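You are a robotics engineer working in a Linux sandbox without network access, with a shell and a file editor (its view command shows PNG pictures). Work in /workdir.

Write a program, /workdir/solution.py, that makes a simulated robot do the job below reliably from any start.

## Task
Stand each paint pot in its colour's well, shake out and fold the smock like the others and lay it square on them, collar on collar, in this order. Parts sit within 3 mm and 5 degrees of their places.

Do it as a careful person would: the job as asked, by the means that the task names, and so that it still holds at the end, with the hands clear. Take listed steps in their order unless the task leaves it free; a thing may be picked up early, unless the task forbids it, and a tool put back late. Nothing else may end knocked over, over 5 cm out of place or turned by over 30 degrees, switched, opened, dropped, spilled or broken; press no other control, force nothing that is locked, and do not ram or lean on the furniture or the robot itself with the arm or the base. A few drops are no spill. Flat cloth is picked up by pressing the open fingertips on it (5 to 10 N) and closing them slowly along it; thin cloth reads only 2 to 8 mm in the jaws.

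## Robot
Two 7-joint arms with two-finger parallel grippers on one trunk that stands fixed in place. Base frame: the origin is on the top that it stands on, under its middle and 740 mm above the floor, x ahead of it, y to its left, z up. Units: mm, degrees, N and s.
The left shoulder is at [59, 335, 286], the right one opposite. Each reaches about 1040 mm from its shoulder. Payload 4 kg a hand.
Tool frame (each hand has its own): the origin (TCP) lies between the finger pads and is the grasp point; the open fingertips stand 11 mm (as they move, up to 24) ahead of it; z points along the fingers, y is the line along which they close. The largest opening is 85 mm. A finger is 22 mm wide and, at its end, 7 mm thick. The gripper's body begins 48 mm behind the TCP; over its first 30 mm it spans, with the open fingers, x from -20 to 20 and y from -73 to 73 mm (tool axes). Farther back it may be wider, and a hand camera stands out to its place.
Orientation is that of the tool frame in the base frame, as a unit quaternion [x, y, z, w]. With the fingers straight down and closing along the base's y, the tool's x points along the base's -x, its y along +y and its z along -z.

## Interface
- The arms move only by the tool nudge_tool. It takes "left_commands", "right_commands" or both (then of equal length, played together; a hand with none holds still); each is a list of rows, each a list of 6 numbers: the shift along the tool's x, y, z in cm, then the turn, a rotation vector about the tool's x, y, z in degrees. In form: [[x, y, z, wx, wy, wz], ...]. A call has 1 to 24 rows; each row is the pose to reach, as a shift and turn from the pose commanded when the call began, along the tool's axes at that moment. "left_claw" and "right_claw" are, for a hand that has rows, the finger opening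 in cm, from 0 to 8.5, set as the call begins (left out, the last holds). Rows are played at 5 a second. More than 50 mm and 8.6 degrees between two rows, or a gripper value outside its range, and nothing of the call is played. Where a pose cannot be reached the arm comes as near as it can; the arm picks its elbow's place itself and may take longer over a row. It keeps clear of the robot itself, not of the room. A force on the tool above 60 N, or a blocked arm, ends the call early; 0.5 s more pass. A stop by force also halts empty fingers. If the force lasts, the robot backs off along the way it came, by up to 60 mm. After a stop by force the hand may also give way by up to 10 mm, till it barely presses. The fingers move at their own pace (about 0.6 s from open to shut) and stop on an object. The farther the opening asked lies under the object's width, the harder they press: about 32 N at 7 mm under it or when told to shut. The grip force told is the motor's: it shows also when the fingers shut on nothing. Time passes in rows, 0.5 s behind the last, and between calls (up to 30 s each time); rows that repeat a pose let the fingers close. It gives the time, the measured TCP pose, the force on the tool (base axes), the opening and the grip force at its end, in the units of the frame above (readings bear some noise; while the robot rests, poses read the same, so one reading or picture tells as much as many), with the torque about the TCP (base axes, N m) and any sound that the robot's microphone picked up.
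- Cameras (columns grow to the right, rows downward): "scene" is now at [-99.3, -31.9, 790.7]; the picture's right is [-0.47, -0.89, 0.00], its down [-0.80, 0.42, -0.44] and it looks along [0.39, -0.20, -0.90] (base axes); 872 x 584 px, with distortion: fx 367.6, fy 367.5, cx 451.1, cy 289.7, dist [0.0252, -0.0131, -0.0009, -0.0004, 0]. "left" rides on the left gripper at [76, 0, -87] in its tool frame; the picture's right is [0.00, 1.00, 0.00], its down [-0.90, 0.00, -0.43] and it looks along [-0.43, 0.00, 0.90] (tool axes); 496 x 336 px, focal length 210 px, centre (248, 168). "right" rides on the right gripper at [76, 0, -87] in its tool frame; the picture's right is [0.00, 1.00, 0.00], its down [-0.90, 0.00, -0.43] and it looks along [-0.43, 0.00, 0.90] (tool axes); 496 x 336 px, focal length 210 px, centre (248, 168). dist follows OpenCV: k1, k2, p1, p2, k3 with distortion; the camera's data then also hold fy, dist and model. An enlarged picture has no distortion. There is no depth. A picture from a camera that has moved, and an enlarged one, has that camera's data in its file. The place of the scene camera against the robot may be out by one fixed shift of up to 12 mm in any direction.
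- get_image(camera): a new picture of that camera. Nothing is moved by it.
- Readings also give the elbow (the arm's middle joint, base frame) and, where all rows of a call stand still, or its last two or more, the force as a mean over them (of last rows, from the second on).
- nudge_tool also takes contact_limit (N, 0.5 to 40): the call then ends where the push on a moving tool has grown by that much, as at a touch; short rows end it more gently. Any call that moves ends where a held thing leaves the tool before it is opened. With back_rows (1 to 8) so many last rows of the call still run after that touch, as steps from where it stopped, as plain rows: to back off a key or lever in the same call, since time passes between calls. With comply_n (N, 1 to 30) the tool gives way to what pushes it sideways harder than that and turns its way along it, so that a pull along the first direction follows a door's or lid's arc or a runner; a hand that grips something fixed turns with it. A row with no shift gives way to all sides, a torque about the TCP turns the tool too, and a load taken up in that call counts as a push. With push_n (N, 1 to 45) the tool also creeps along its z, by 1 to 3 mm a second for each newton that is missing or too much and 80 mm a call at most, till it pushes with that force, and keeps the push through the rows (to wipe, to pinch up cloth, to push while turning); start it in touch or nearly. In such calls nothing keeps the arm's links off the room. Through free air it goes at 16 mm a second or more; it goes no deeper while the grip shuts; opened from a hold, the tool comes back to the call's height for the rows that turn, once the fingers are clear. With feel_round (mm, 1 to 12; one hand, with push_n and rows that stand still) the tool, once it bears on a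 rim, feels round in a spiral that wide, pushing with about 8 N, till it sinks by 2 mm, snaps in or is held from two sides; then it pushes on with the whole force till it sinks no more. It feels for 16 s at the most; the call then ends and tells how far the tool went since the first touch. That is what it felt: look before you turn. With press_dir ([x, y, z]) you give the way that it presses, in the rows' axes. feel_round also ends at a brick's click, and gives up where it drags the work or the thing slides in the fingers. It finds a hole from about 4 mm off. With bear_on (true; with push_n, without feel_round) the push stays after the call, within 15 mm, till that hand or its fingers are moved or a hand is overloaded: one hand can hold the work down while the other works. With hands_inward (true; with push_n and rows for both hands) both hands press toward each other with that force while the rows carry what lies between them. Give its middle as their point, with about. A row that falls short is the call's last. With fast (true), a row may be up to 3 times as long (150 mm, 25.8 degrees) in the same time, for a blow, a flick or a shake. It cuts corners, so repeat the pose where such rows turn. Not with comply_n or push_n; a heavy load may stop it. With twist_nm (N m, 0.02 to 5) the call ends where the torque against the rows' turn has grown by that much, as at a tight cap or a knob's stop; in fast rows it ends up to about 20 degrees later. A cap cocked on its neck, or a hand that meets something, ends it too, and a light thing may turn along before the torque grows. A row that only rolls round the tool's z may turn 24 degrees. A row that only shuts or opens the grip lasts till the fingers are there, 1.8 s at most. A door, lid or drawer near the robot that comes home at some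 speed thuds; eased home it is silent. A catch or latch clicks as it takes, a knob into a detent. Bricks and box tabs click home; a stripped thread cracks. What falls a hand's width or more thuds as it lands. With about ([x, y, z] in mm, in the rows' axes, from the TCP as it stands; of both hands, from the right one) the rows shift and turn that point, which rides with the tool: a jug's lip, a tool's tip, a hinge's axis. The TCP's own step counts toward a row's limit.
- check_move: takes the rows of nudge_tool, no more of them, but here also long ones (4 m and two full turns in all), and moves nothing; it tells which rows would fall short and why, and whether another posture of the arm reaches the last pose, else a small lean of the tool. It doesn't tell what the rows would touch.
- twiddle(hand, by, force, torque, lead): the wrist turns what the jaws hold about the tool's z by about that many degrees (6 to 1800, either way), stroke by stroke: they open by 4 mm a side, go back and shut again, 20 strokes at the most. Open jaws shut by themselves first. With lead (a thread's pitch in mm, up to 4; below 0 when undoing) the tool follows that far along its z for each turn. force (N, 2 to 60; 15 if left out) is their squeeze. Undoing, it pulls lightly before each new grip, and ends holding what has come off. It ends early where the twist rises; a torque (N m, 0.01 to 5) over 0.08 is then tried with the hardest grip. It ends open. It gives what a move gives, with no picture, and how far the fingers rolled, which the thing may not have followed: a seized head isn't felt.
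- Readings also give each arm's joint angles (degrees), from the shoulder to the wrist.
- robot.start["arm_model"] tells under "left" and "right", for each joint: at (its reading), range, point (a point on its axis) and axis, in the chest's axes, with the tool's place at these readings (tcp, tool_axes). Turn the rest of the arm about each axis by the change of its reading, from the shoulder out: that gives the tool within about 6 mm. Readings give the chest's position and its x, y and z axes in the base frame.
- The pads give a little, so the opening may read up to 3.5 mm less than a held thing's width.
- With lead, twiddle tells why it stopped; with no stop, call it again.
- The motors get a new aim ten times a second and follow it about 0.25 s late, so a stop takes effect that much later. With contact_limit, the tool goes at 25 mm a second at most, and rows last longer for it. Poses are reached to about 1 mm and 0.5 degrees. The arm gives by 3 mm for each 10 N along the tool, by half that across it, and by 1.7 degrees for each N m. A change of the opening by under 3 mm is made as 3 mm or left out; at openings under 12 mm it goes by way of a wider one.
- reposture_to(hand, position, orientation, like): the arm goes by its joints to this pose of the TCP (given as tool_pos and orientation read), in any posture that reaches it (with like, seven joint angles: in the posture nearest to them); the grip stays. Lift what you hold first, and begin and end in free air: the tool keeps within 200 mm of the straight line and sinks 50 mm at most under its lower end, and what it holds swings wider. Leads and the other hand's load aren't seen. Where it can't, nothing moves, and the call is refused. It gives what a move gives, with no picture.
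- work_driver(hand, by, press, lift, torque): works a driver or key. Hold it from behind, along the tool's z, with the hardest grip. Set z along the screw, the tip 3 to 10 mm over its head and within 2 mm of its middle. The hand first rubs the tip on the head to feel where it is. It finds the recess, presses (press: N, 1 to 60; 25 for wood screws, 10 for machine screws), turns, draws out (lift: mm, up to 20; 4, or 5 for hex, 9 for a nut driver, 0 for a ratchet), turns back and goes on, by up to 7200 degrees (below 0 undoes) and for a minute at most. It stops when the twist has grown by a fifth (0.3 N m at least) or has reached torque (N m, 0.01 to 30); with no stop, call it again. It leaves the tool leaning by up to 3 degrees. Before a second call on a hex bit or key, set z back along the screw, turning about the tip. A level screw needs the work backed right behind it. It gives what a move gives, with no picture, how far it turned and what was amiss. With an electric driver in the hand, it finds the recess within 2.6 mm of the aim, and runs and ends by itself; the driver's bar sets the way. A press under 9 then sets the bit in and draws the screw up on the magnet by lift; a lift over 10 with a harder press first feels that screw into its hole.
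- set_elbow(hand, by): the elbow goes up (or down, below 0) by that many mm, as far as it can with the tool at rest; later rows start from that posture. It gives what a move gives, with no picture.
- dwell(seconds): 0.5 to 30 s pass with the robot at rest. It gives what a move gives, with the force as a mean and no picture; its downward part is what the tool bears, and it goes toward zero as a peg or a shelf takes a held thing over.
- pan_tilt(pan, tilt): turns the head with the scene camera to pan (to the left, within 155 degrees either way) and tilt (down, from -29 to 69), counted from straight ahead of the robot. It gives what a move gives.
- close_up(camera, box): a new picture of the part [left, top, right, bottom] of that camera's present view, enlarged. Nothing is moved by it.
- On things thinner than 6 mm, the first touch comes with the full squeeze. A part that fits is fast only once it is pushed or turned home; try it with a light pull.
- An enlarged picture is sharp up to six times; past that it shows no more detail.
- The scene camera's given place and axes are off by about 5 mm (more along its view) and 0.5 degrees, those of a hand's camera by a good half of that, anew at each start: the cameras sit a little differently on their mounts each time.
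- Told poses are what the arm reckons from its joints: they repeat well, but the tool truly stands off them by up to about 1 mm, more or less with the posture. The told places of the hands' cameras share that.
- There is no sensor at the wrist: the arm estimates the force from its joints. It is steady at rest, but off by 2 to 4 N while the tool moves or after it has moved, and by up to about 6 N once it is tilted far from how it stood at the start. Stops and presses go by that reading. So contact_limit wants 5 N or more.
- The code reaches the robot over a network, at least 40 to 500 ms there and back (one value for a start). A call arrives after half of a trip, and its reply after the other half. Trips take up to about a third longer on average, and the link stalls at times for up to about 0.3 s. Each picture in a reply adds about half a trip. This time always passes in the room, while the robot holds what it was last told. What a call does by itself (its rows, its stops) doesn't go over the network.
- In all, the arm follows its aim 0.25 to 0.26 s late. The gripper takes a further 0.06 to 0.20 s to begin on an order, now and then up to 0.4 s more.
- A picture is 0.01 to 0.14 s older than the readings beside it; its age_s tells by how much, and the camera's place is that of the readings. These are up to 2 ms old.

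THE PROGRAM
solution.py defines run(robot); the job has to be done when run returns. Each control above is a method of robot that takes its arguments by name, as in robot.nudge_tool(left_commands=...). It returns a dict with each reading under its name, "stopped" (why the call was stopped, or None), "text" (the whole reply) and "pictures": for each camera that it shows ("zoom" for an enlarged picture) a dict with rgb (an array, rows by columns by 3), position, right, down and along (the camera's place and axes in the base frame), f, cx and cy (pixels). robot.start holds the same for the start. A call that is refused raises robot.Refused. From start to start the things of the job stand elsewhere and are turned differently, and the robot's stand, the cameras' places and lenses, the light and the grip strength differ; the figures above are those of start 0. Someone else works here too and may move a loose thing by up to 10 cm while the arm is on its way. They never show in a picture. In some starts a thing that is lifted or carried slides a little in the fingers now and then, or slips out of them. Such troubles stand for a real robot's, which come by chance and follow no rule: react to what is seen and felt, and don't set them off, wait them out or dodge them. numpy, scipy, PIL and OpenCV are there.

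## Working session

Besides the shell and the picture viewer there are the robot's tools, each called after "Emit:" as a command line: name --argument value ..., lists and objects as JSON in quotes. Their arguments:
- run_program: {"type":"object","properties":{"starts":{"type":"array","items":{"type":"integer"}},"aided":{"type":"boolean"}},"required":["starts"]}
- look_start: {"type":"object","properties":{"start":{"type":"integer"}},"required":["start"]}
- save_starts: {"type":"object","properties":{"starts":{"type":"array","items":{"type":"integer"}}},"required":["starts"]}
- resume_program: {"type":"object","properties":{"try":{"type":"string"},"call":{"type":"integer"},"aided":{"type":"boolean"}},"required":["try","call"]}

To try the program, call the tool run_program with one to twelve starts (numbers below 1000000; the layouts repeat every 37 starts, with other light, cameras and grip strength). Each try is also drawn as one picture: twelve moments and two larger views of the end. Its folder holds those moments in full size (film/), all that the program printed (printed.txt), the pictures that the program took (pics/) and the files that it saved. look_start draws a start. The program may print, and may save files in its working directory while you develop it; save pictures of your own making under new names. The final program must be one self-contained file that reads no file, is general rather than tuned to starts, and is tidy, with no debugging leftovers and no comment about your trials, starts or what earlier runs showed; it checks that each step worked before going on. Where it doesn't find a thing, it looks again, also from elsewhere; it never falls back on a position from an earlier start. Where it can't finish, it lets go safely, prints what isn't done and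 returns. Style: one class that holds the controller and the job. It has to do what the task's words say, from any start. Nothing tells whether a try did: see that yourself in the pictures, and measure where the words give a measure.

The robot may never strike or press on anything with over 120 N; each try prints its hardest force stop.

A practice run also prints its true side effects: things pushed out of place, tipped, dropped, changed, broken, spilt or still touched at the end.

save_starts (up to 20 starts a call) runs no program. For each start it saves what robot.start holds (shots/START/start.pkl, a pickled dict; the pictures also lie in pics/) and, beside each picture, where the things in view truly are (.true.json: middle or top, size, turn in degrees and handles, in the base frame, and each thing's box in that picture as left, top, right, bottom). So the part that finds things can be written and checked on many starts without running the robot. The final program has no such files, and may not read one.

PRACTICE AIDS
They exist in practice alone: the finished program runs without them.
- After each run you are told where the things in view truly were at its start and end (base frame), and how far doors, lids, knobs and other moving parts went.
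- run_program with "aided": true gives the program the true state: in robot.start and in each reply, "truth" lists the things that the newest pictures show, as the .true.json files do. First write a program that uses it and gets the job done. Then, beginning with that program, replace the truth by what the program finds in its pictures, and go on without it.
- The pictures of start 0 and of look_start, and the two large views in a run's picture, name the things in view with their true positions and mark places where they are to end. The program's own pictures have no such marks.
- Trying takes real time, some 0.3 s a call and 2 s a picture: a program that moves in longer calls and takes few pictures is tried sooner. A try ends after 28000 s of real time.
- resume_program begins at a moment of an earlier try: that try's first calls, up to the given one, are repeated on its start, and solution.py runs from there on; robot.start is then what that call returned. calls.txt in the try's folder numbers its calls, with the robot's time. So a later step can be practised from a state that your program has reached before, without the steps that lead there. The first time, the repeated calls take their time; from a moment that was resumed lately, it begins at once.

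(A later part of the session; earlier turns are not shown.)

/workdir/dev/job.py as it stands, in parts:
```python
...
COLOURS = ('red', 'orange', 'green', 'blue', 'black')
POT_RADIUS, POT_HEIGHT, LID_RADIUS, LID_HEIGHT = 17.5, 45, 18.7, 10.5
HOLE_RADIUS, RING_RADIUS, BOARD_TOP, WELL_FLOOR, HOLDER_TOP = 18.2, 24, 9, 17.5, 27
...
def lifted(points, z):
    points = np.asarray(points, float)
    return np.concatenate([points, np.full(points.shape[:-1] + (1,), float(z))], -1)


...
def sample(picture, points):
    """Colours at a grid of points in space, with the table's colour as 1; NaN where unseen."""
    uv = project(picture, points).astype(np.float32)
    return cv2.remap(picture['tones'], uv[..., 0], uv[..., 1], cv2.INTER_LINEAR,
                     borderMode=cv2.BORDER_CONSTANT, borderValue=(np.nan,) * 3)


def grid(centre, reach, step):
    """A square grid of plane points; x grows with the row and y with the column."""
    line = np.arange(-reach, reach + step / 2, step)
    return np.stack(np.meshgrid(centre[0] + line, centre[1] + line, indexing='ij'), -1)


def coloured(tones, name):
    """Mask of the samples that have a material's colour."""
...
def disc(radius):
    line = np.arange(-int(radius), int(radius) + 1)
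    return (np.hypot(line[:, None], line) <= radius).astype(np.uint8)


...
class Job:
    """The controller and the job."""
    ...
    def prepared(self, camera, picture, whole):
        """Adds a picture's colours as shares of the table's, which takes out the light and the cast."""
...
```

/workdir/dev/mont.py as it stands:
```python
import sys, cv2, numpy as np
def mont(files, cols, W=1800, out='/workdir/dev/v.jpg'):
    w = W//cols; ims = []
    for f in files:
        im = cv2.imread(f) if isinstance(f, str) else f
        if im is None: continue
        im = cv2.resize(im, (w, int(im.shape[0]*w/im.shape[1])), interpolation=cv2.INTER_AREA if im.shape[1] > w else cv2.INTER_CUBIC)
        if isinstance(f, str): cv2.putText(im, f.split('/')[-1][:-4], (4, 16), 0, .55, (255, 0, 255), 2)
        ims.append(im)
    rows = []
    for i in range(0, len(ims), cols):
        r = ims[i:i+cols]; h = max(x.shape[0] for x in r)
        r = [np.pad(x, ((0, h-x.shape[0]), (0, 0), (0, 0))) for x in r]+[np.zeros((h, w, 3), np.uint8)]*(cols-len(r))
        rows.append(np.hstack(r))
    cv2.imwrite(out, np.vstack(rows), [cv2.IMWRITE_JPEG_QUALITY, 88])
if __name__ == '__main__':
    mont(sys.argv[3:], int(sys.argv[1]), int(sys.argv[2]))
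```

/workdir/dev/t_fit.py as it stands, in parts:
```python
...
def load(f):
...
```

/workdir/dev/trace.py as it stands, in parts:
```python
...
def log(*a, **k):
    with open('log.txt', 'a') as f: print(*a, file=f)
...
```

View /workdir/dev/v.jpg

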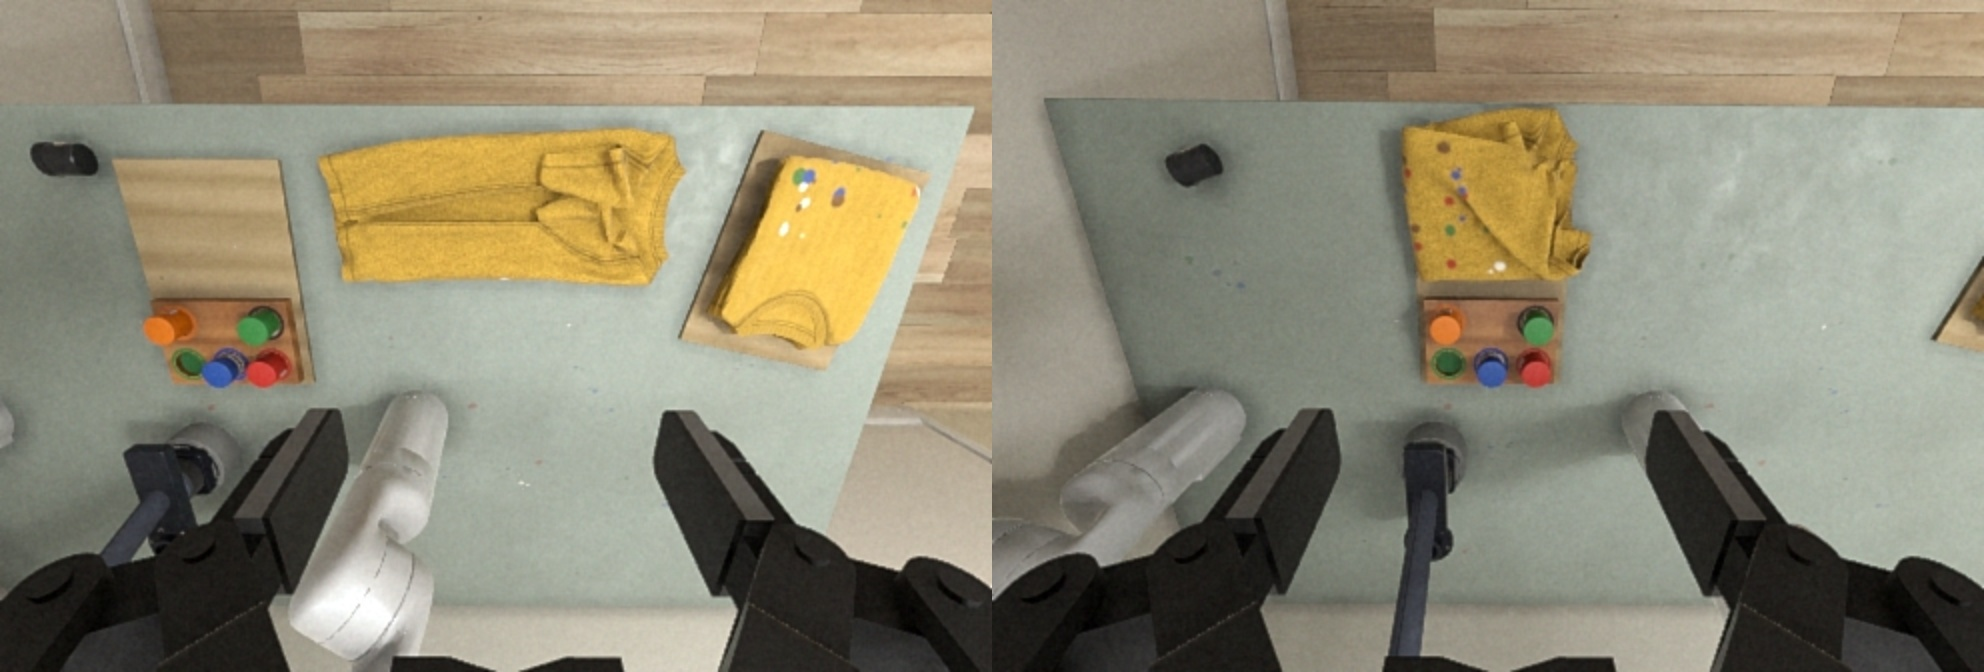

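```bash
cd /workdir && grep -E "NOTE (route|seat|pot|calib|rim|held|wall|ring)" runs/043_start33/log.txt | tail -n +42 | cut -c1-220; ls runs/043_start33/pics | head -120 | paste -sd' '
```

```text
NOTE ring black [ 221.4 -143.3   27. ] 0.77 0.88
NOTE calibrate right 20 [  -2.1    0.3    4.6    0.1    0.     0.4  158.  -141.7  219.7  -26.2  159.4  -25.3  158.6  -83.6  218.3 -142.6] 0.1877730884103744 [ 8.  -4.4  0. ]
NOTE pot orange [316.1 -83.9  55.8] 0.75 [314.  -77.9   5.4 195. ] 0.34
NOTE route orange 0.11361229328233832 right [array([316.1, -83.9,  36. ,  45. ,   0. ,   0. ]), array([219.7, -26.2,  44.5,  60. ,   0. ,   0. ]), 38, True]
NOTE ring orange [219.  -26.1  27. ] 0.71 0.95
NOTE held orange [ 0.  -0.2] 0.87
NOTE seat orange [ 0.5 -0.2 -0.  -0.1  0.1 -0.1]
NOTE seated orange [ 0.9 -1.2 -2. ] 0.67 0.1
NOTE seated orange [ 0.4  0.7 -0.2] 0.69 0.06
NOTE pot black [ 410.6 -119.4   49.2] 0.28 [ 410.3 -131.7   -7.   182.8] 0.3
NOTE pot black [ 408.2 -136.8   48.8] 0.28 [ 412.4 -132.1  -10.4  187.9] 0.31
NOTE pot black [ 411.4 -118.9   50.5] 0.29 [ 410.5 -134.1    1.8    9.4] 0.29
NOTE pot black [ 411.9 -119.1   42.8] 0.29 [ 410.1 -132.4   -0.6  184.9] 0.3
NOTE pot black [ 411.9 -120.3   26. ] 0.3 [ 410.9 -132.1   -6.2  184.5] 0.3
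NOTE pot black [ 411.5 -119.4   44.2] 0.29 [ 419.  -126.8  -63.   185.2] 0.45
NOTE pot black [ 416.5 -136.7   49.8] 0.28 [ 410.5 -133.8   -4.   188.4] 0.3
NOTE pot black [ 411.5 -119.9   37.5] 0.29 [ 408.6 -132.9    4.6  183.9] 0.29
NOTE pot black [ 415.5 -154.6   56.5] 0.72 [ 410.3 -132.8   -0.4  185.6] 0.29
NOTE pot black [ 415.1 -156.4   55.8] 0.64 [ 413.5 -152.6   18.9   55.5] 0.27
NOTE route black 24.850576004935945 left [array([ 415.1, -156.4,   36. ,  315. ,    0. ,   -0. ]), array([ 218.3, -142.6,   44.5,  285. ,    0. ,   -0. ]), 38, True]
NOTE ring black [ 218.2 -143.4   27. ] 0.8 0.88
NOTE held black [-1.3  0. ] 0.81
NOTE seat black [   0.    -0.2   -0.4 -360.     0.    -0.2]
NOTE seated black [ 0.3 -0.9 -0.8] 0.77 0.07
NOTE seated black [0.1 0.4 0. ] 0.74 0.06
NOTE pot red [243.2 136.5  46.8] 0.87 [239.2 139.1   6.3  84.9] 0.33
NOTE route red 1.160071885778878 left [array([243.2, 136.5,  27. , 315. ,   0. ,  -0. ]), array([ 158. , -141.7,   44.5,  315. ,    0. ,   -0. ]), 38, True]
NOTE ring red [ 158.8 -143.1   27. ] 0.72 0.91
NOTE held red [-1.1  0.4] 0.88
NOTE seat red [  -0.2   -0.4    0.1 -360.    -0.2   -0.2]
NOTE seated red [ 0.5 -0.9 -0.5] 0.77 0.06
NOTE seated red [ 1.2  0.7 -1.2] 0.67 0.06
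NOTE pot blue [ 410.3 -101.6   55. ] 0.79 [411.8 -98.4  19.4 109.3] 0.31
NOTE route blue 0.25054938743327665 left [array([ 410.3, -101.6,   36. ,  315. ,    0. ,   -0. ]), array([158.6, -83.6,  44.5, 285. ,   0. ,  -0. ]), 38, True]
NOTE ring blue [158.5 -85.5  27. ] 0.8 0.89
NOTE held blue [0.  1.4] 0.76
NOTE seat blue [  -0.    -0.4    0.4 -360.5    0.     0. ]
NOTE seated blue [ 0.4 -0.9 -0.2] 0.83 0.07
NOTE seated blue [-0.1  0.7  0.2] 0.81 0.06
NOTE pot green [ 408.4 -164.6   53. ] 0.21 [ 417.2 -156.5   29.9  221.2] 0.14
NOTE seated green [-1.6 -3.3  0. ] 0.7 0.16
NOTE seated green [-0.6 -1.5  0. ] 0.73 0.06
000_left.json 000_left.png 000_right.json 000_right.png 000_scene.json 000_scene.png 001_scene.json 001_scene.png 006_left.json 006_left.png 009_left.json 009_left.png 010_zoom.json 010_zoom.png 012_left.json 012_left.png 014_zoom.json 014_zoom.png 016_left.json 016_left.png 017_zoom.json 017_zoom.png 020_left.json 020_left.png 021_zoom.json 021_zoom.png 026_right.json 026_right.png 027_zoom.json 027_zoom.png 030_right.json 030_right.png 031_zoom.json 031_zoom.png 034_right.json 034_right.png 035_zoom.json 035_zoom.png 037_right.json 037_right.png 038_zoom.json 038_zoom.png 041_scene.json 041_scene.png 043_right.json 043_right.png 045_zoom.json 045_zoom.png 052_right.json 052_right.png 053_zoom.json 053_zoom.png 054_zoom.json 054_zoom.png 063_right.json 063_right.png 064_zoom.json 064_zoom.png 067_right.json 067_right.png 068_zoom.json 068_zoom.png 070_right.json 070_right.png 071_zoom.json 071_zoom.png 074_scene.json 074_scene.png 076_right.json 076_right.png 077_zoom.json 077_zoom.png 080_scene.json 080_scene.png 082_right.json 082_right.png 083_zoom.json 083_zoom.png 086_scene.json 086_scene.png 088_right.json 088_right.png 089_zoom.json 089_zoom.png 092_scene.json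 092_scene.png 094_right.json 094_right.png 095_zoom.json 095_zoom.png 098_scene.json 098_scene.png 100_right.json 100_right.png 101_zoom.json 101_zoom.png 104_scene.json 104_scene.png 106_right.json 106_right.png 107_zoom.json 107_zoom.png 110_scene.json 110_scene.png 112_right.json 112_right.png 113_zoom.json 113_zoom.png 116_scene.json 116_scene.png 118_right.json 118_right.png 119_zoom.json 119_zoom.png 123_left.json 123_left.png 124_zoom.json 124_zoom.png 131_left.json 131_left.png
```

```bash
cd /workdir/dev && cat t_seated4.py t_seated.py; cat t_scene.py; cat ../runs/043_start33/pics/074_scene.json
```

```text
from t_seated import *
out=[]
for run in ('039','040','041'):
  for name,n,colour,j,p,l in cases(run):
    top=np.r_[j.wells[colour],WELL_FLOOR+POT_HEIGHT]
    lid,r=fit_circle(p,top,4,[LID_RADIUS],True)
    t=sample(p,lifted(grid(lid,15,1),lid[2]))[disc(15)>0]
    sp=np.ptp(np.percentile(t,[2,98],axis=0),axis=0)
    out.append((sp.max()/(t.mean(0).max()+0.5),name,n,colour,round(r,2),lid-top,sp,t.mean(0)))
out.sort(key=lambda o:-o[0])
np.set_printoptions(precision=2)
for o in [o for o in out if o[3]!="black"][:12]: print('%.3f'%o[0],*o[1:])
print(len(out), sorted(o[4] for o in out)[:12])
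from t_fit import *
import json,re,os
np.set_printoptions(precision=1)
def cases(run):
  for d in sorted(glob.glob(f'/workdir/runs/{run}_start*')):
    memos=sorted(glob.glob(d+'/memo_*.pkl'))
    if not memos: continue
    m=pickle.load(open(memos[0],'rb')); n=0; zs=sorted(glob.glob(d+'/pics/*_zoom.png')); z=-1
    for l in open(d+'/log.txt'):
        k=re.match(r'\[(\d+)\] (\w+) (\w*)',l)
        if k:
            n=int(k[1])
            if k[2]=='get_image': cam=k[3]
            if k[2]=='close_up': z+=1
        if l.startswith('NOTE seated'):
            f=zs[z][:-4] if z<len(zs) else 'x'
            if not os.path.exists(f+'.png'): continue
            p={k:np.array(v) for k,v in json.load(open(f+'.json')).items()}; p['rgb']=cv2.imread(f+'.png')[...,::-1]
            j=Job.__new__(Job); j.__dict__.update(m)
            yield d[14:],n,l.split()[2],j,j.prepared(cam,p,False),l.strip()
if __name__=='__main__':
  ims=[]
  for name,n,colour,j,p,l in cases('041'):
    if (name.endswith('19') or name.endswith('t34') or name.endswith('t22')) and len(ims)<36:
        im=np.ascontiguousarray(p['rgb'][...,::-1]); im=cv2.resize(im,(400,400))
        cv2.putText(im,f'{name[9:]} {n} {l[12:]}',(4,18),0,.5,(255,0,255),2); ims.append(im)
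  mont(ims,8,1920)
import sys,time; sys.path.insert(0,'/workdir/dev')
from job import *; from data import shot
np.set_printoptions(precision=0,suppress=True,linewidth=200)
class R: pass
for n in range(37):
    s,T=shot(n); r=R(); r.start=s; j=Job(r); t=time.time()
    p=j.prepared('scene',s['pictures']['scene'],True); ok=j.find_table(p)
    pb=T['pots board'][0]; c=np.array(pb['centre'][:2]); 
    j.wells=j.find_wells(p); pots=j.find_pots(p)
    tp=np.array([t['centre'][:2] for t in T['paint pot']])
    print(n,ok,round(bearing(j.forward)-(pb['yaw']-90),1),np.array([j.far-c@j.forward]),
      'W',[np.array([(w-c)@j.forward,(w-c)@j.leftward]).astype(int).tolist() for w in j.wells.values()],'P',[int(norm(tp-q).min()) for q in pots.values()],round(time.time()-t,1))
{"position": [-112.6, -53.5, 793.2], "right": [-0.7476, -0.6641, 0.0], "down": [-0.5871, 0.6609, -0.4674], "along": [0.3104, -0.3495, -0.884], "f": 425.2, "cx": 451.1, "cy": 289.7, "fy": 425.0, "dist": [0.0252, -0.0131, -0.0009, -0.0004, 0], "model": "radial", "age_s": 0.045}
```

```bash
cd /workdir/dev && python - <<'E'
import cv2,numpy as np
d='/workdir/runs/043_start33/pics/'
a=cv2.imread(d+'074_scene.png'); b=cv2.resize(cv2.imread(d+'076_right.png'),(862,584)); c=cv2.resize(cv2.imread(d+'118_right.png'),(872,584)); e=cv2.resize(cv2.imread(d+'119_zoom.png'),(862,584))
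cv2.imwrite('v.jpg',np.vstack([np.hstack([a,b]),np.hstack([c,e])]))
E
```

```text
(no output)
```

View /workdir/dev/v.jpg

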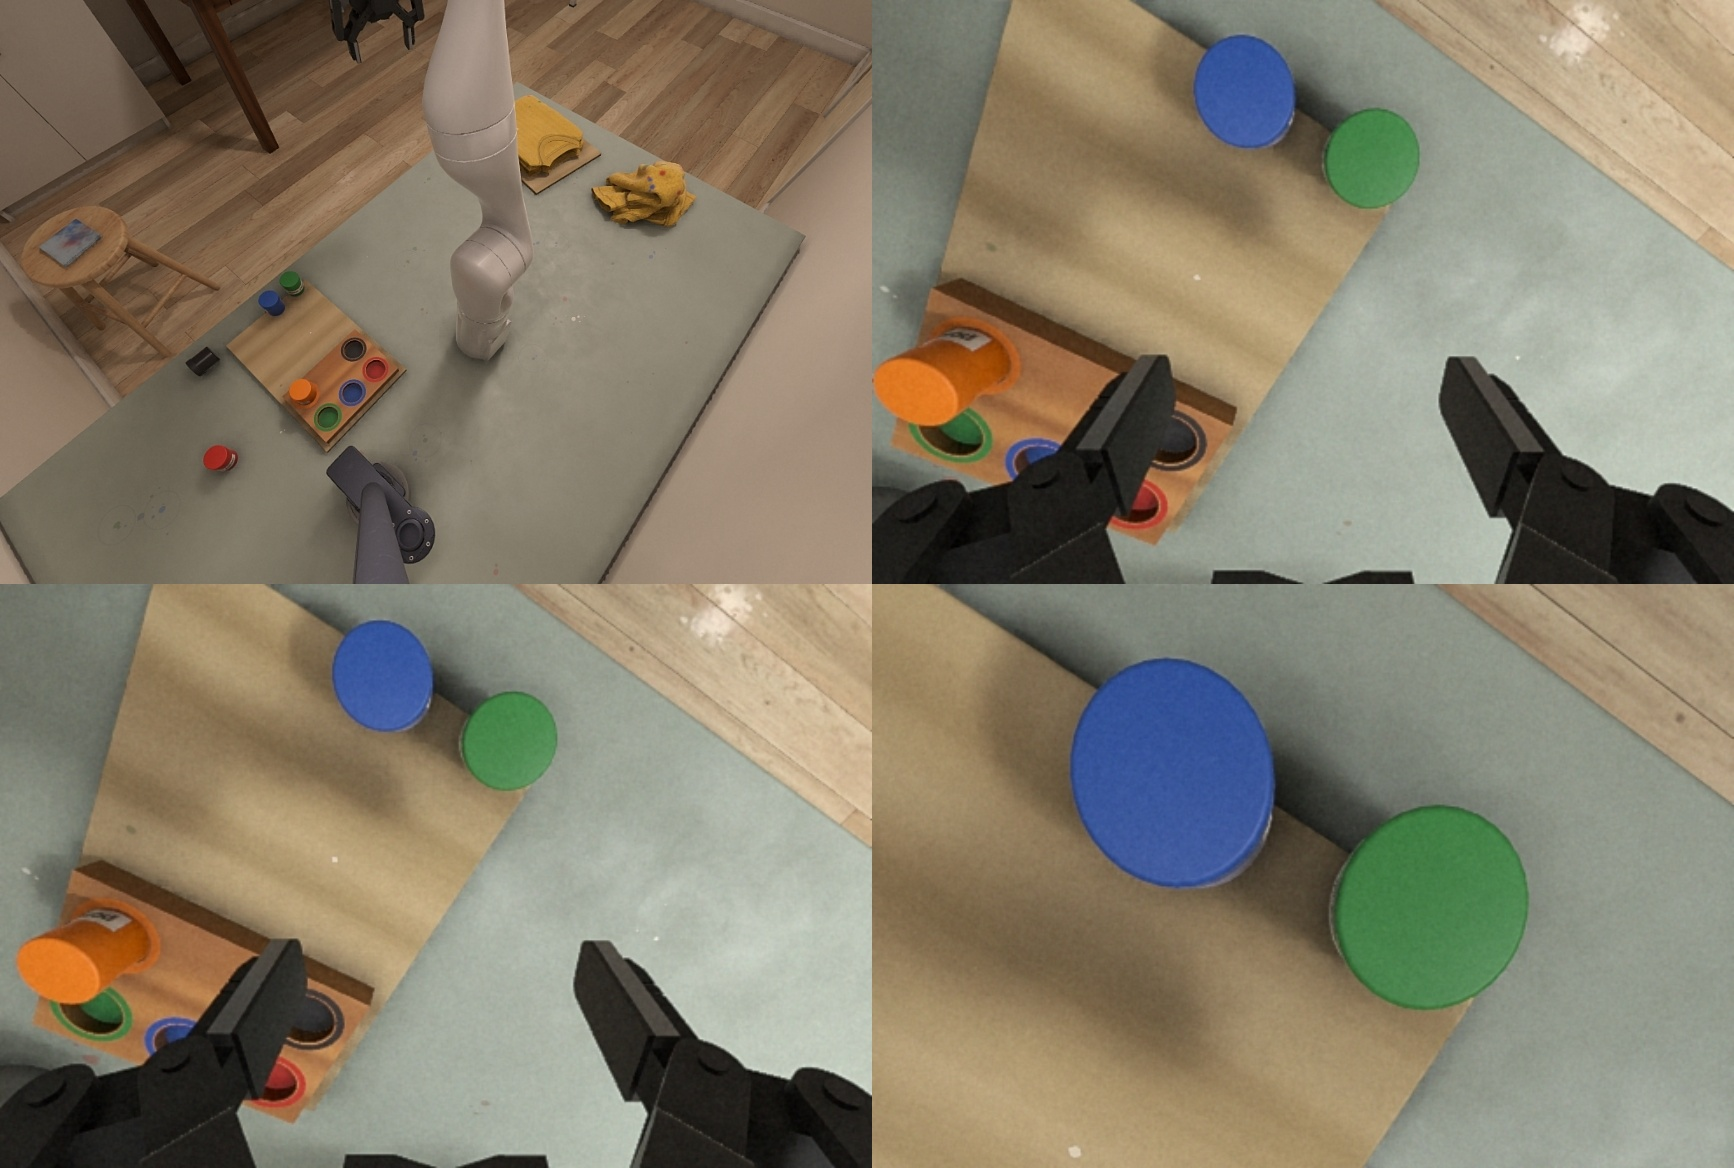

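```bash
cd /workdir/dev && ls ../shots | wc -l && cat data.py && cat > t_colour.py <<'E'
from t_fit import *
import json,re,os
np.set_printoptions(precision=2)
def cases(run):
  for d in sorted(glob.glob(f'/workdir/runs/{run}_start*')):
    memos=sorted(glob.glob(d+'/memo_*.pkl'))
    if not memos: continue
    m=pickle.load(open(memos[0],'rb')); n=0; zs=sorted(glob.glob(d+'/pics/*_zoom.png')); z=-1
    for l in open(d+'/log.txt'):
        k=re.match(r'\[(\d+)\] (\w+) (\w*)',l)
        if k:
            n=int(k[1])
            if k[2]=='get_image': cam=k[3]
            if k[2]=='close_up': z+=1
        if l.startswith('NOTE seated') or l.startswith('NOTE pot'):
            f=zs[z][:-4] if z<len(zs) else 'x'
            if not os.path.exists(f+'.png'): continue
            p={k:np.array(v) for k,v in json.load(open(f+'.json')).items()}; p['rgb']=cv2.imread(f+'.png')[...,::-1]
            j=Job.__new__(Job); j.__dict__.update(m)
            yield d[14:],n,l.split()[2],j,j.prepared(cam,p,False),l.strip()
if __name__=='__main__':
  out=[]
  for run in ('040','041','043'):
    for name,n,colour,j,p,l in cases(run):
        nums=[float(x) for x in re.findall(r'-?\d+\.?\d*',l)]
        if 'seated' in l:
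            kind='seated'; c=np.r_[j.wells[colour],WELL_FLOOR+POT_HEIGHT]+nums[:3]; q=nums[3]
        else:
            lid,r,bar,s=nums[:3],nums[3],nums[4:8],nums[8]
            kind,c,q=('lid',np.array(lid),r) if r>=s else ('barrel',np.array(bar[:3]),s)
        if q<.5: continue
        t=sample(p,lifted(grid(c,16,1),c[2]))[disc(16)>0]
        out.append((kind,colour,name,n,np.array([coloured(t,k).mean() for k in COLOURS]),np.nanmedian(t,0)))
  pickle.dump(out,open('colour.pkl','wb'))
  for kind in ('seated','lid','barrel'):
    for i,colour in enumerate(COLOURS):
        o=[x for x in out if x[:2]==(kind,colour)]
        o.sort(key=lambda x:x[4][i]-np.delete(x[4],i).max())
        print(kind,colour,len(o))
        for x in o[:3]: print('     ',*x[2:])
E
python t_colour.py
```

```text
37
import json,glob,pickle,numpy as np
def shot(n):
    s=pickle.load(open(f'/workdir/shots/{n}/start.pkl','rb')); T={}
    for f in glob.glob(f'/workdir/shots/{n}/pics/*.true.json'):
        for t in json.load(open(f))['things']: T.setdefault(t['name'],{})[tuple(t['centre'])]=t
    return s,{k:list(v.values()) for k,v in T.items()}

import cv2
def pic(path):
    p=json.load(open(path+'.json')); p={k:(np.array(v) if isinstance(v,list) else v) for k,v in p.items()}
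    p['rgb']=cv2.imread(path+'.png')[...,::-1].copy(); return p
seated red 67
      043_start30 363 [0.84 0.   0.   0.   0.  ] [1.49 0.59 0.59]
      043_start30 367 [0.85 0.   0.   0.   0.  ] [1.35 0.46 0.45]
      043_start7 328 [0.86 0.   0.   0.   0.  ] [1.19 0.45 0.44]
seated orange 68
      041_start24 308 [0.   0.62 0.   0.   0.  ] [1.31 0.73 0.43]
      041_start19 322 [0.   0.71 0.   0.   0.04] [1.07 0.52 0.14]
      041_start28 330 [0.  0.7 0.  0.  0. ] [1.5  0.82 0.47]
seated green 67
      043_start7 341 [0.   0.   0.75 0.   0.01] [0.48 0.79 0.49]
      043_start7 344 [0.   0.   0.8  0.   0.03] [0.48 0.86 0.51]
      043_start6 312 [0.   0.   0.78 0.   0.  ] [0.38 0.63 0.38]
seated blue 67
      043_start6 318 [0.   0.   0.   0.83 0.  ] [0.36 0.48 0.88]
      043_start30 382 [0.   0.   0.   0.86 0.01] [0.43 0.57 1.08]
      043_start7 350 [0.   0.   0.   0.88 0.  ] [0.42 0.58 1.12]
seated black 67
      043_start33 117 [0. 0. 1. 0. 0.] [0.54 0.94 0.6 ]
      043_start33 120 [0. 0. 1. 0. 0.] [0.42 0.82 0.47]
      041_start22 190 [0. 0. 0. 0. 0.] [0.61 0.57 0.63]
lid red 41
      041_start34 84 [0.46 0.   0.   0.   0.  ] [0.91 0.47 0.49]
      040_start1 95 [1. 0. 0. 0. 0.] [1.04 0.34 0.33]
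      040_start19 95 [1. 0. 0. 0. 0.] [0.89 0.28 0.26]
lid orange 34
      040_start1 36 [0. 1. 0. 0. 0.] [1.27 0.65 0.29]
      040_start19 34 [0. 1. 0. 0. 0.] [1.17 0.59 0.25]
      040_start22 33 [0. 1. 0. 0. 0.] [1.15 0.59 0.27]
lid green 34
      043_start0 85 [0.  0.  0.9 0.  0. ] [0.55 0.81 0.58]
      043_start0 97 [0.   0.   0.97 0.   0.  ] [0.35 0.58 0.36]
      040_start1 55 [0. 0. 1. 0. 0.] [0.45 0.8  0.5 ]
lid blue 33
      040_start1 76 [0. 0. 0. 1. 0.] [0.36 0.51 1.01]
      040_start19 57 [0. 0. 0. 1. 0.] [0.32 0.45 0.86]
      040_start22 121 [0. 0. 0. 1. 0.] [0.27 0.38 0.73]
lid black 34
      043_start33 97 [0. 0. 1. 0. 0.] [0.45 0.79 0.49]
      043_start33 101 [0. 0. 1. 0. 0.] [0.41 0.7  0.44]
      040_start9 100 [0.   0.   0.   0.   0.77] [0.45 0.43 0.47]
barrel red 19
      041_start22 75 [0.46 0.   0.   0.   0.06] [0.94 0.45 0.44]
      040_start22 73 [0.46 0.   0.   0.   0.06] [1.   0.45 0.44]
      043_start22 83 [0.46 0.   0.   0.   0.07] [0.91 0.43 0.42]
barrel orange 2
      041_start4 92 [0.   0.68 0.   0.   0.  ] [1.28 0.64 0.21]
      041_start4 105 [0.   0.73 0.   0.   0.  ] [1.08 0.53 0.19]
barrel green 6
      041_start19 142 [0.   0.   0.7  0.   0.01] [0.51 0.82 0.54]
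      040_start19 139 [0.   0.   0.7  0.   0.01] [0.55 0.87 0.58]
      040_start19 127 [0.   0.   0.71 0.   0.01] [0.36 0.7  0.38]
barrel blue 15
      041_start20 112 [0.   0.   0.   0.48 0.04] [0.56 0.53 0.85]
      041_start4 138 [0.   0.   0.   0.47 0.02] [0.69 0.68 0.97]
      041_start4 150 [0.   0.   0.   0.49 0.03] [0.53 0.52 0.76]
barrel black 14
      041_start11 133 [0.   0.   0.   0.   0.38] [0.72 0.67 0.71]
      041_start11 162 [0.   0.   0.   0.   0.43] [0.63 0.59 0.61]
      041_start11 120 [0.   0.   0.   0.   0.44] [0.69 0.64 0.68]
```

View /workdir/runs/043_start33/film/08_576s.png

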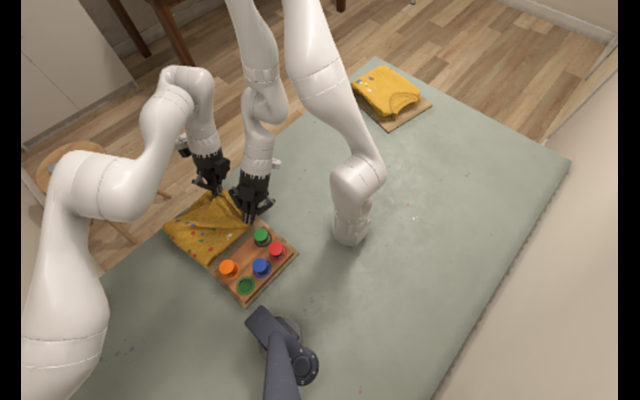

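```bash
cd /workdir && for s in 34 18 13 30 7 12 6 33 36; do echo "== $s"; awk '/NOTE folded/{c++} c>=1' runs/043_start$s/log.txt | grep -A14 -m1 "NOTE pinch" >/dev/null; awk '/NOTE folded/{c++} c>=1' runs/043_start$s/log.txt | grep -E "NOTE pinch|left_claw=0.0" -A2 | grep -E "pinch|w=[0-9]\.|w=1[0-9]\.|w=0" | cut -c1-170 | head -7; done
```

```text
== 34
NOTE pinch {'left': array([ 541.6, -213.4,   10. ,  -45.6,    5.6,   -5.7]), 'right': array([ 399.6, -210.3,   10. , -210.6,   13.8,   -8.2])}
[276] nudge_tool  real=5.4/1777 t=538.7  left_claw=3.0 right_claw=3.0
[282] nudge_tool  real=17.3/1827 t=547.6  left_claw=0.0 right_claw=0.0 push_n=7
      L n=2 [ 540.7 -217.3    5.3  -45.8    5.5   -5.6] w=2.9 F=[-2.2, -1.1, 8.2] q=[51, 68, 6, 43, -5, 62, -1]
      R n=2 [ 402.1 -210.9    3.1  149.4   14.1   -7.9] w=2.0 F=[-6.2, 1.2, 6.4] q=[12, 39, -26, 132, 83, 30, 37]
NOTE pinch {'left': array([539.4,  85.8,  20. ,   1.3, -16. ,  -0.4]), 'right': array([395.3,  85.7,  20. ,   1.3,   8. ,   0.2])}
[306] nudge_tool  real=5.5/2005 t=615.0  left_claw=4.5 right_claw=4.5
== 18
NOTE pinch {'left': array([ 539.1, -222.4,   10. ,  -61.1,    3.9,   -7. ]), 'right': array([ 402.9, -213.3,   10. , -211.1,   13.7,   -8.3])}
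[274] nudge_tool  real=6.1/1321 t=499.8  left_claw=3.0 right_claw=3.0
[279] nudge_tool  real=13.1/1353 t=506.3  left_claw=0.0 right_claw=0.0 push_n=7
      L n=2 [ 538.9 -227.7    4.7  -61.5    4.1   -7.2] w=4.0 F=[-1.0, -0.8, 6.8] q=[49, 68, 2, 41, -4, 62, 15]
      R n=2 [ 405.8 -215.2    2.7  149.2   14.    -8.4] w=2.9 F=[-1.8, -4.2, 9.2] q=[10, 40, -29, 131, 83, 33, 38]
NOTE pinch {'left': array([541.1,  84.9,  20. ,  -3.1, -16. ,   0.9]), 'right': array([397.2,  91.2,  20. ,  -3.1,   8. ,  -0.4])}
[303] nudge_tool  real=3.2/1537 t=571.7  left_claw=4.5 right_claw=4.5
== 13
NOTE pinch {'left': array([442.9, -62.3,  10. ,  -0.3, -16. ,   0.1]), 'right': array([298.9, -62.3,  10. ,  -0.3,   8. ,  -0. ])}
[260] nudge_tool  real=10.6/1419 t=518.4  left_claw=0.0 right_claw=0.0 push_n=7
      L n=2 [440.3 -65.8   4.   -0.8 -15.9  -0.1] w=2.3 F=[-1.8, -1.5, 7.9] q=[54, 61, 32, 68, -38, 75, -17]
      R n=2 [300.5 -63.2   4.1  -0.6   8.   -0.2] w=2.7 F=[-0.9, -2.4, 7.8] q=[52, 34, -2, 128, 31, 15, -84]
NOTE pinch {'left': array([431.7,  26.1,  20. ,   1.5, -16. ,  -0.4]), 'right': array([287.7,  23.1,  20. ,   1.5,   8. ,   0.2])}
[284] nudge_tool  real=4.7/1603 t=589.1  left_claw=4.5 right_claw=4.5
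[288] nudge_tool  real=22.4/1664 t=595.1  left_claw=0.0 right_claw=0.0 push_n=7
== 30
NOTE pinch {'left': array([437.9, -16.1,  10. ,  -0.9, -24. ,   0.4]), 'right': array([298.8, -13. ,  10. ,  -0.9,   8. ,  -0.1])}
[307] nudge_tool  real=11.2/1899 t=611.2  left_claw=0.0 right_claw=0.0 push_n=7
      L n=2 [435.  -18.3   6.   -1.5 -23.9   0.2] w=1.6 F=[0.4, -2.0, 6.8] q=[36, 60, 4, 66, -16, 75, -25]
      R n=2 [300.4 -13.2   3.9  -0.9   8.1  -0.2] w=2.4 F=[-0.3, -0.1, 7.6] q=[56, 37, -3, 121, 26, 21, -84]
NOTE pinch {'left': array([427.2,  22.9,  20. ,  -3.7, -16. ,   1. ]), 'right': array([282.9,  23.5,  20. ,  -3.7,   8. ,  -0.5])}
[331] nudge_tool  real=6.1/2064 t=681.7  left_claw=4.5 right_claw=4.5
[336] nudge_tool  real=16.8/2115 t=689.0  left_claw=0.0 right_claw=0.0 push_n=7
== 7
NOTE pinch {'left': array([536.6,  39.8,  10. ,  -2. ,   0. ,  -0. ]), 'right': array([ 402.8,   46. ,   10. , -197. ,   15.3,   -4.7])}
[260] nudge_tool  real=4.7/1266 t=450.3  left_claw=3.0 right_claw=3.0
[265] nudge_tool  real=14.8/1300 t=457.6  left_claw=0.0 right_claw=0.0 push_n=7
      L n=2 [537.2  37.2   2.3  -2.4   0.3  -0.6] w=2.1 F=[-0.7, -1.7, 6.0] q=[44, 53, 24, 83, -25, 50, -10]
      R n=2 [405.3  45.7   3.8 163.2  15.1  -4.4] w=0.0 F=[-0.5, -0.8, 7.6] q=[52, 46, -8, 100, 37, 36, 76]
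NOTE pinch {'left': array([537.5,  32.7,  10. ,  -1.9, -24. ,   0.8]), 'right': array([405.4,  47.7,  10. ,  -1.9,   8. ,  -0.3])}
[273] nudge_tool  real=4.0/1332 t=478.8  left_claw=3.0 right_claw=3.0
== 12
NOTE pinch {'left': array([538.7, -16.5,  10. ,  -1.5, -16. ,   0.4]), 'right': array([399.8,  -7.5,  10. ,  -1.5,  16. ,  -0.4])}
[300] nudge_tool  real=3.7/1393 t=548.7  left_claw=3.0 right_claw=3.0
[303] nudge_tool  real=12.2/1417 t=553.2  left_claw=0.0 right_claw=0.0 push_n=7
      L n=2 [537.6 -18.2   3.2  -1.6 -15.6  -0.1] w=2.4 F=[0.6, 1.6, 7.2] q=[37, 66, 15, 51, -22, 79, -20]
      R n=2 [403.7  -8.8   4.8  -1.4  16.2  -0.5] w=2.7 F=[-0.3, -2.8, 8.4] q=[50, 40, -3, 114, 44, 22, -94]
NOTE pinch {'left': array([526.8,  89. ,  20. ,  -1.6, -16. ,   0.4]), 'right': array([382.6,  83. ,  20. ,  -1.6,   8. ,  -0.2])}
[327] nudge_tool  real=6.2/1570 t=617.3  left_claw=4.5 right_claw=4.5
== 6
NOTE pinch {'left': array([444.3, 177.6,  10. ,  43.3,  -5.8,  -5.5]), 'right': array([345.1,  75.5,  10. ,  43.3,  11.6,  11. ])}
[237] nudge_tool  real=4.2/1434 t=500.1  left_claw=3.0 right_claw=3.0
[241] nudge_tool  real=11.7/1465 t=506.6  left_claw=0.0 right_claw=0.0 push_n=7
      L n=2 [445.8 176.1   3.2  43.3  -5.4  -5.5] w=1.9 F=[1.5, -0.3, 6.3] q=[21, 41, 7, 109, -20, 36, -42]
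      R n=2 [344.6  75.4  11.9  43.3  11.6  10.9] w=1.6 F=[-2.6, -1.2, 6.1] q=[54, 39, -4, 114, 31, 13, -43]
NOTE pinch {'left': array([443.8, 173.3,  20. ,  48.7, -10.6, -12. ]), 'right': array([345.1,  68.3,  20. ,  48.7,   5.3,   6. ])}
[271] nudge_tool  real=6.9/1716 t=583.3  left_claw=4.5 right_claw=4.5
== 33
NOTE pinch {'left': array([ 421.4, -242.4,   10. ,   15.9,   -7.7,   -2.2]), 'right': array([ 282.9, -251.4,   10. ,  -59.1,   -8.2,   13.7])}
[290] nudge_tool  real=22.7/1455 t=565.3  left_claw=0.0 right_claw=0.0 push_n=7
      L n=2 [ 420.7 -245.9    1.8   15.9   -7.2   -3.1] w=2.5 F=[0.5, -0.6, 7.1] q=[58, 69, 14, 41, -21, 74, -62]
      R n=2 [ 283.  -249.9    6.3  -59.    -8.2   13.9] w=3.6 F=[0.8, 3.5, 7.8] q=[-10, 34, -13, 139, -24, 17, -37]
NOTE pinch {'left': array([436.8,  14.1,  20. ,   3.5, -16. ,  -1. ]), 'right': array([293.1,   4.9,  20. ,   3.5,   8. ,   0.5])}
[314] nudge_tool  real=5.8/1647 t=635.8  left_claw=4.5 right_claw=4.5
[319] nudge_tool  real=27.0/1736 t=643.5  left_claw=0.0 right_claw=0.0 push_n=7
== 36
NOTE pinch {'left': array([ 488.8, -169.6,   10. ,   -0.6,    0. ,   -0. ]), 'right': array([ 352.8, -157.6,   10. , -210.6,   13.8,   -8.1])}
[358] nudge_tool  real=25.1/2320 t=791.7  left_claw=0.0 right_claw=0.0 push_n=7
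      L n=2 [ 489.3 -171.4    4.1   -0.5    0.3   -0.5] w=3.0 F=[-0.5, -1.1, 6.5] q=[56, 63, 17, 54, -17, 64, -40]
      R n=2 [ 354.1 -158.1    3.8  149.5   13.6   -7.8] w=1.5 F=[-0.8, -1.6, 6.1] q=[34, 36, -15, 133, 72, 25, 34]
NOTE pinch {'left': array([483.2,  53. ,  20. ,   0.6, -16. ,  -0.2]), 'right': array([339.2,  56. ,  20. ,   0.6,   8. ,   0.1])}
[382] nudge_tool  real=4.5/2453 t=867.4  left_claw=4.5 right_claw=4.5
[386] nudge_tool  real=17.6/2496 t=874.5  left_claw=0.0 right_claw=0.0 push_n=7
```

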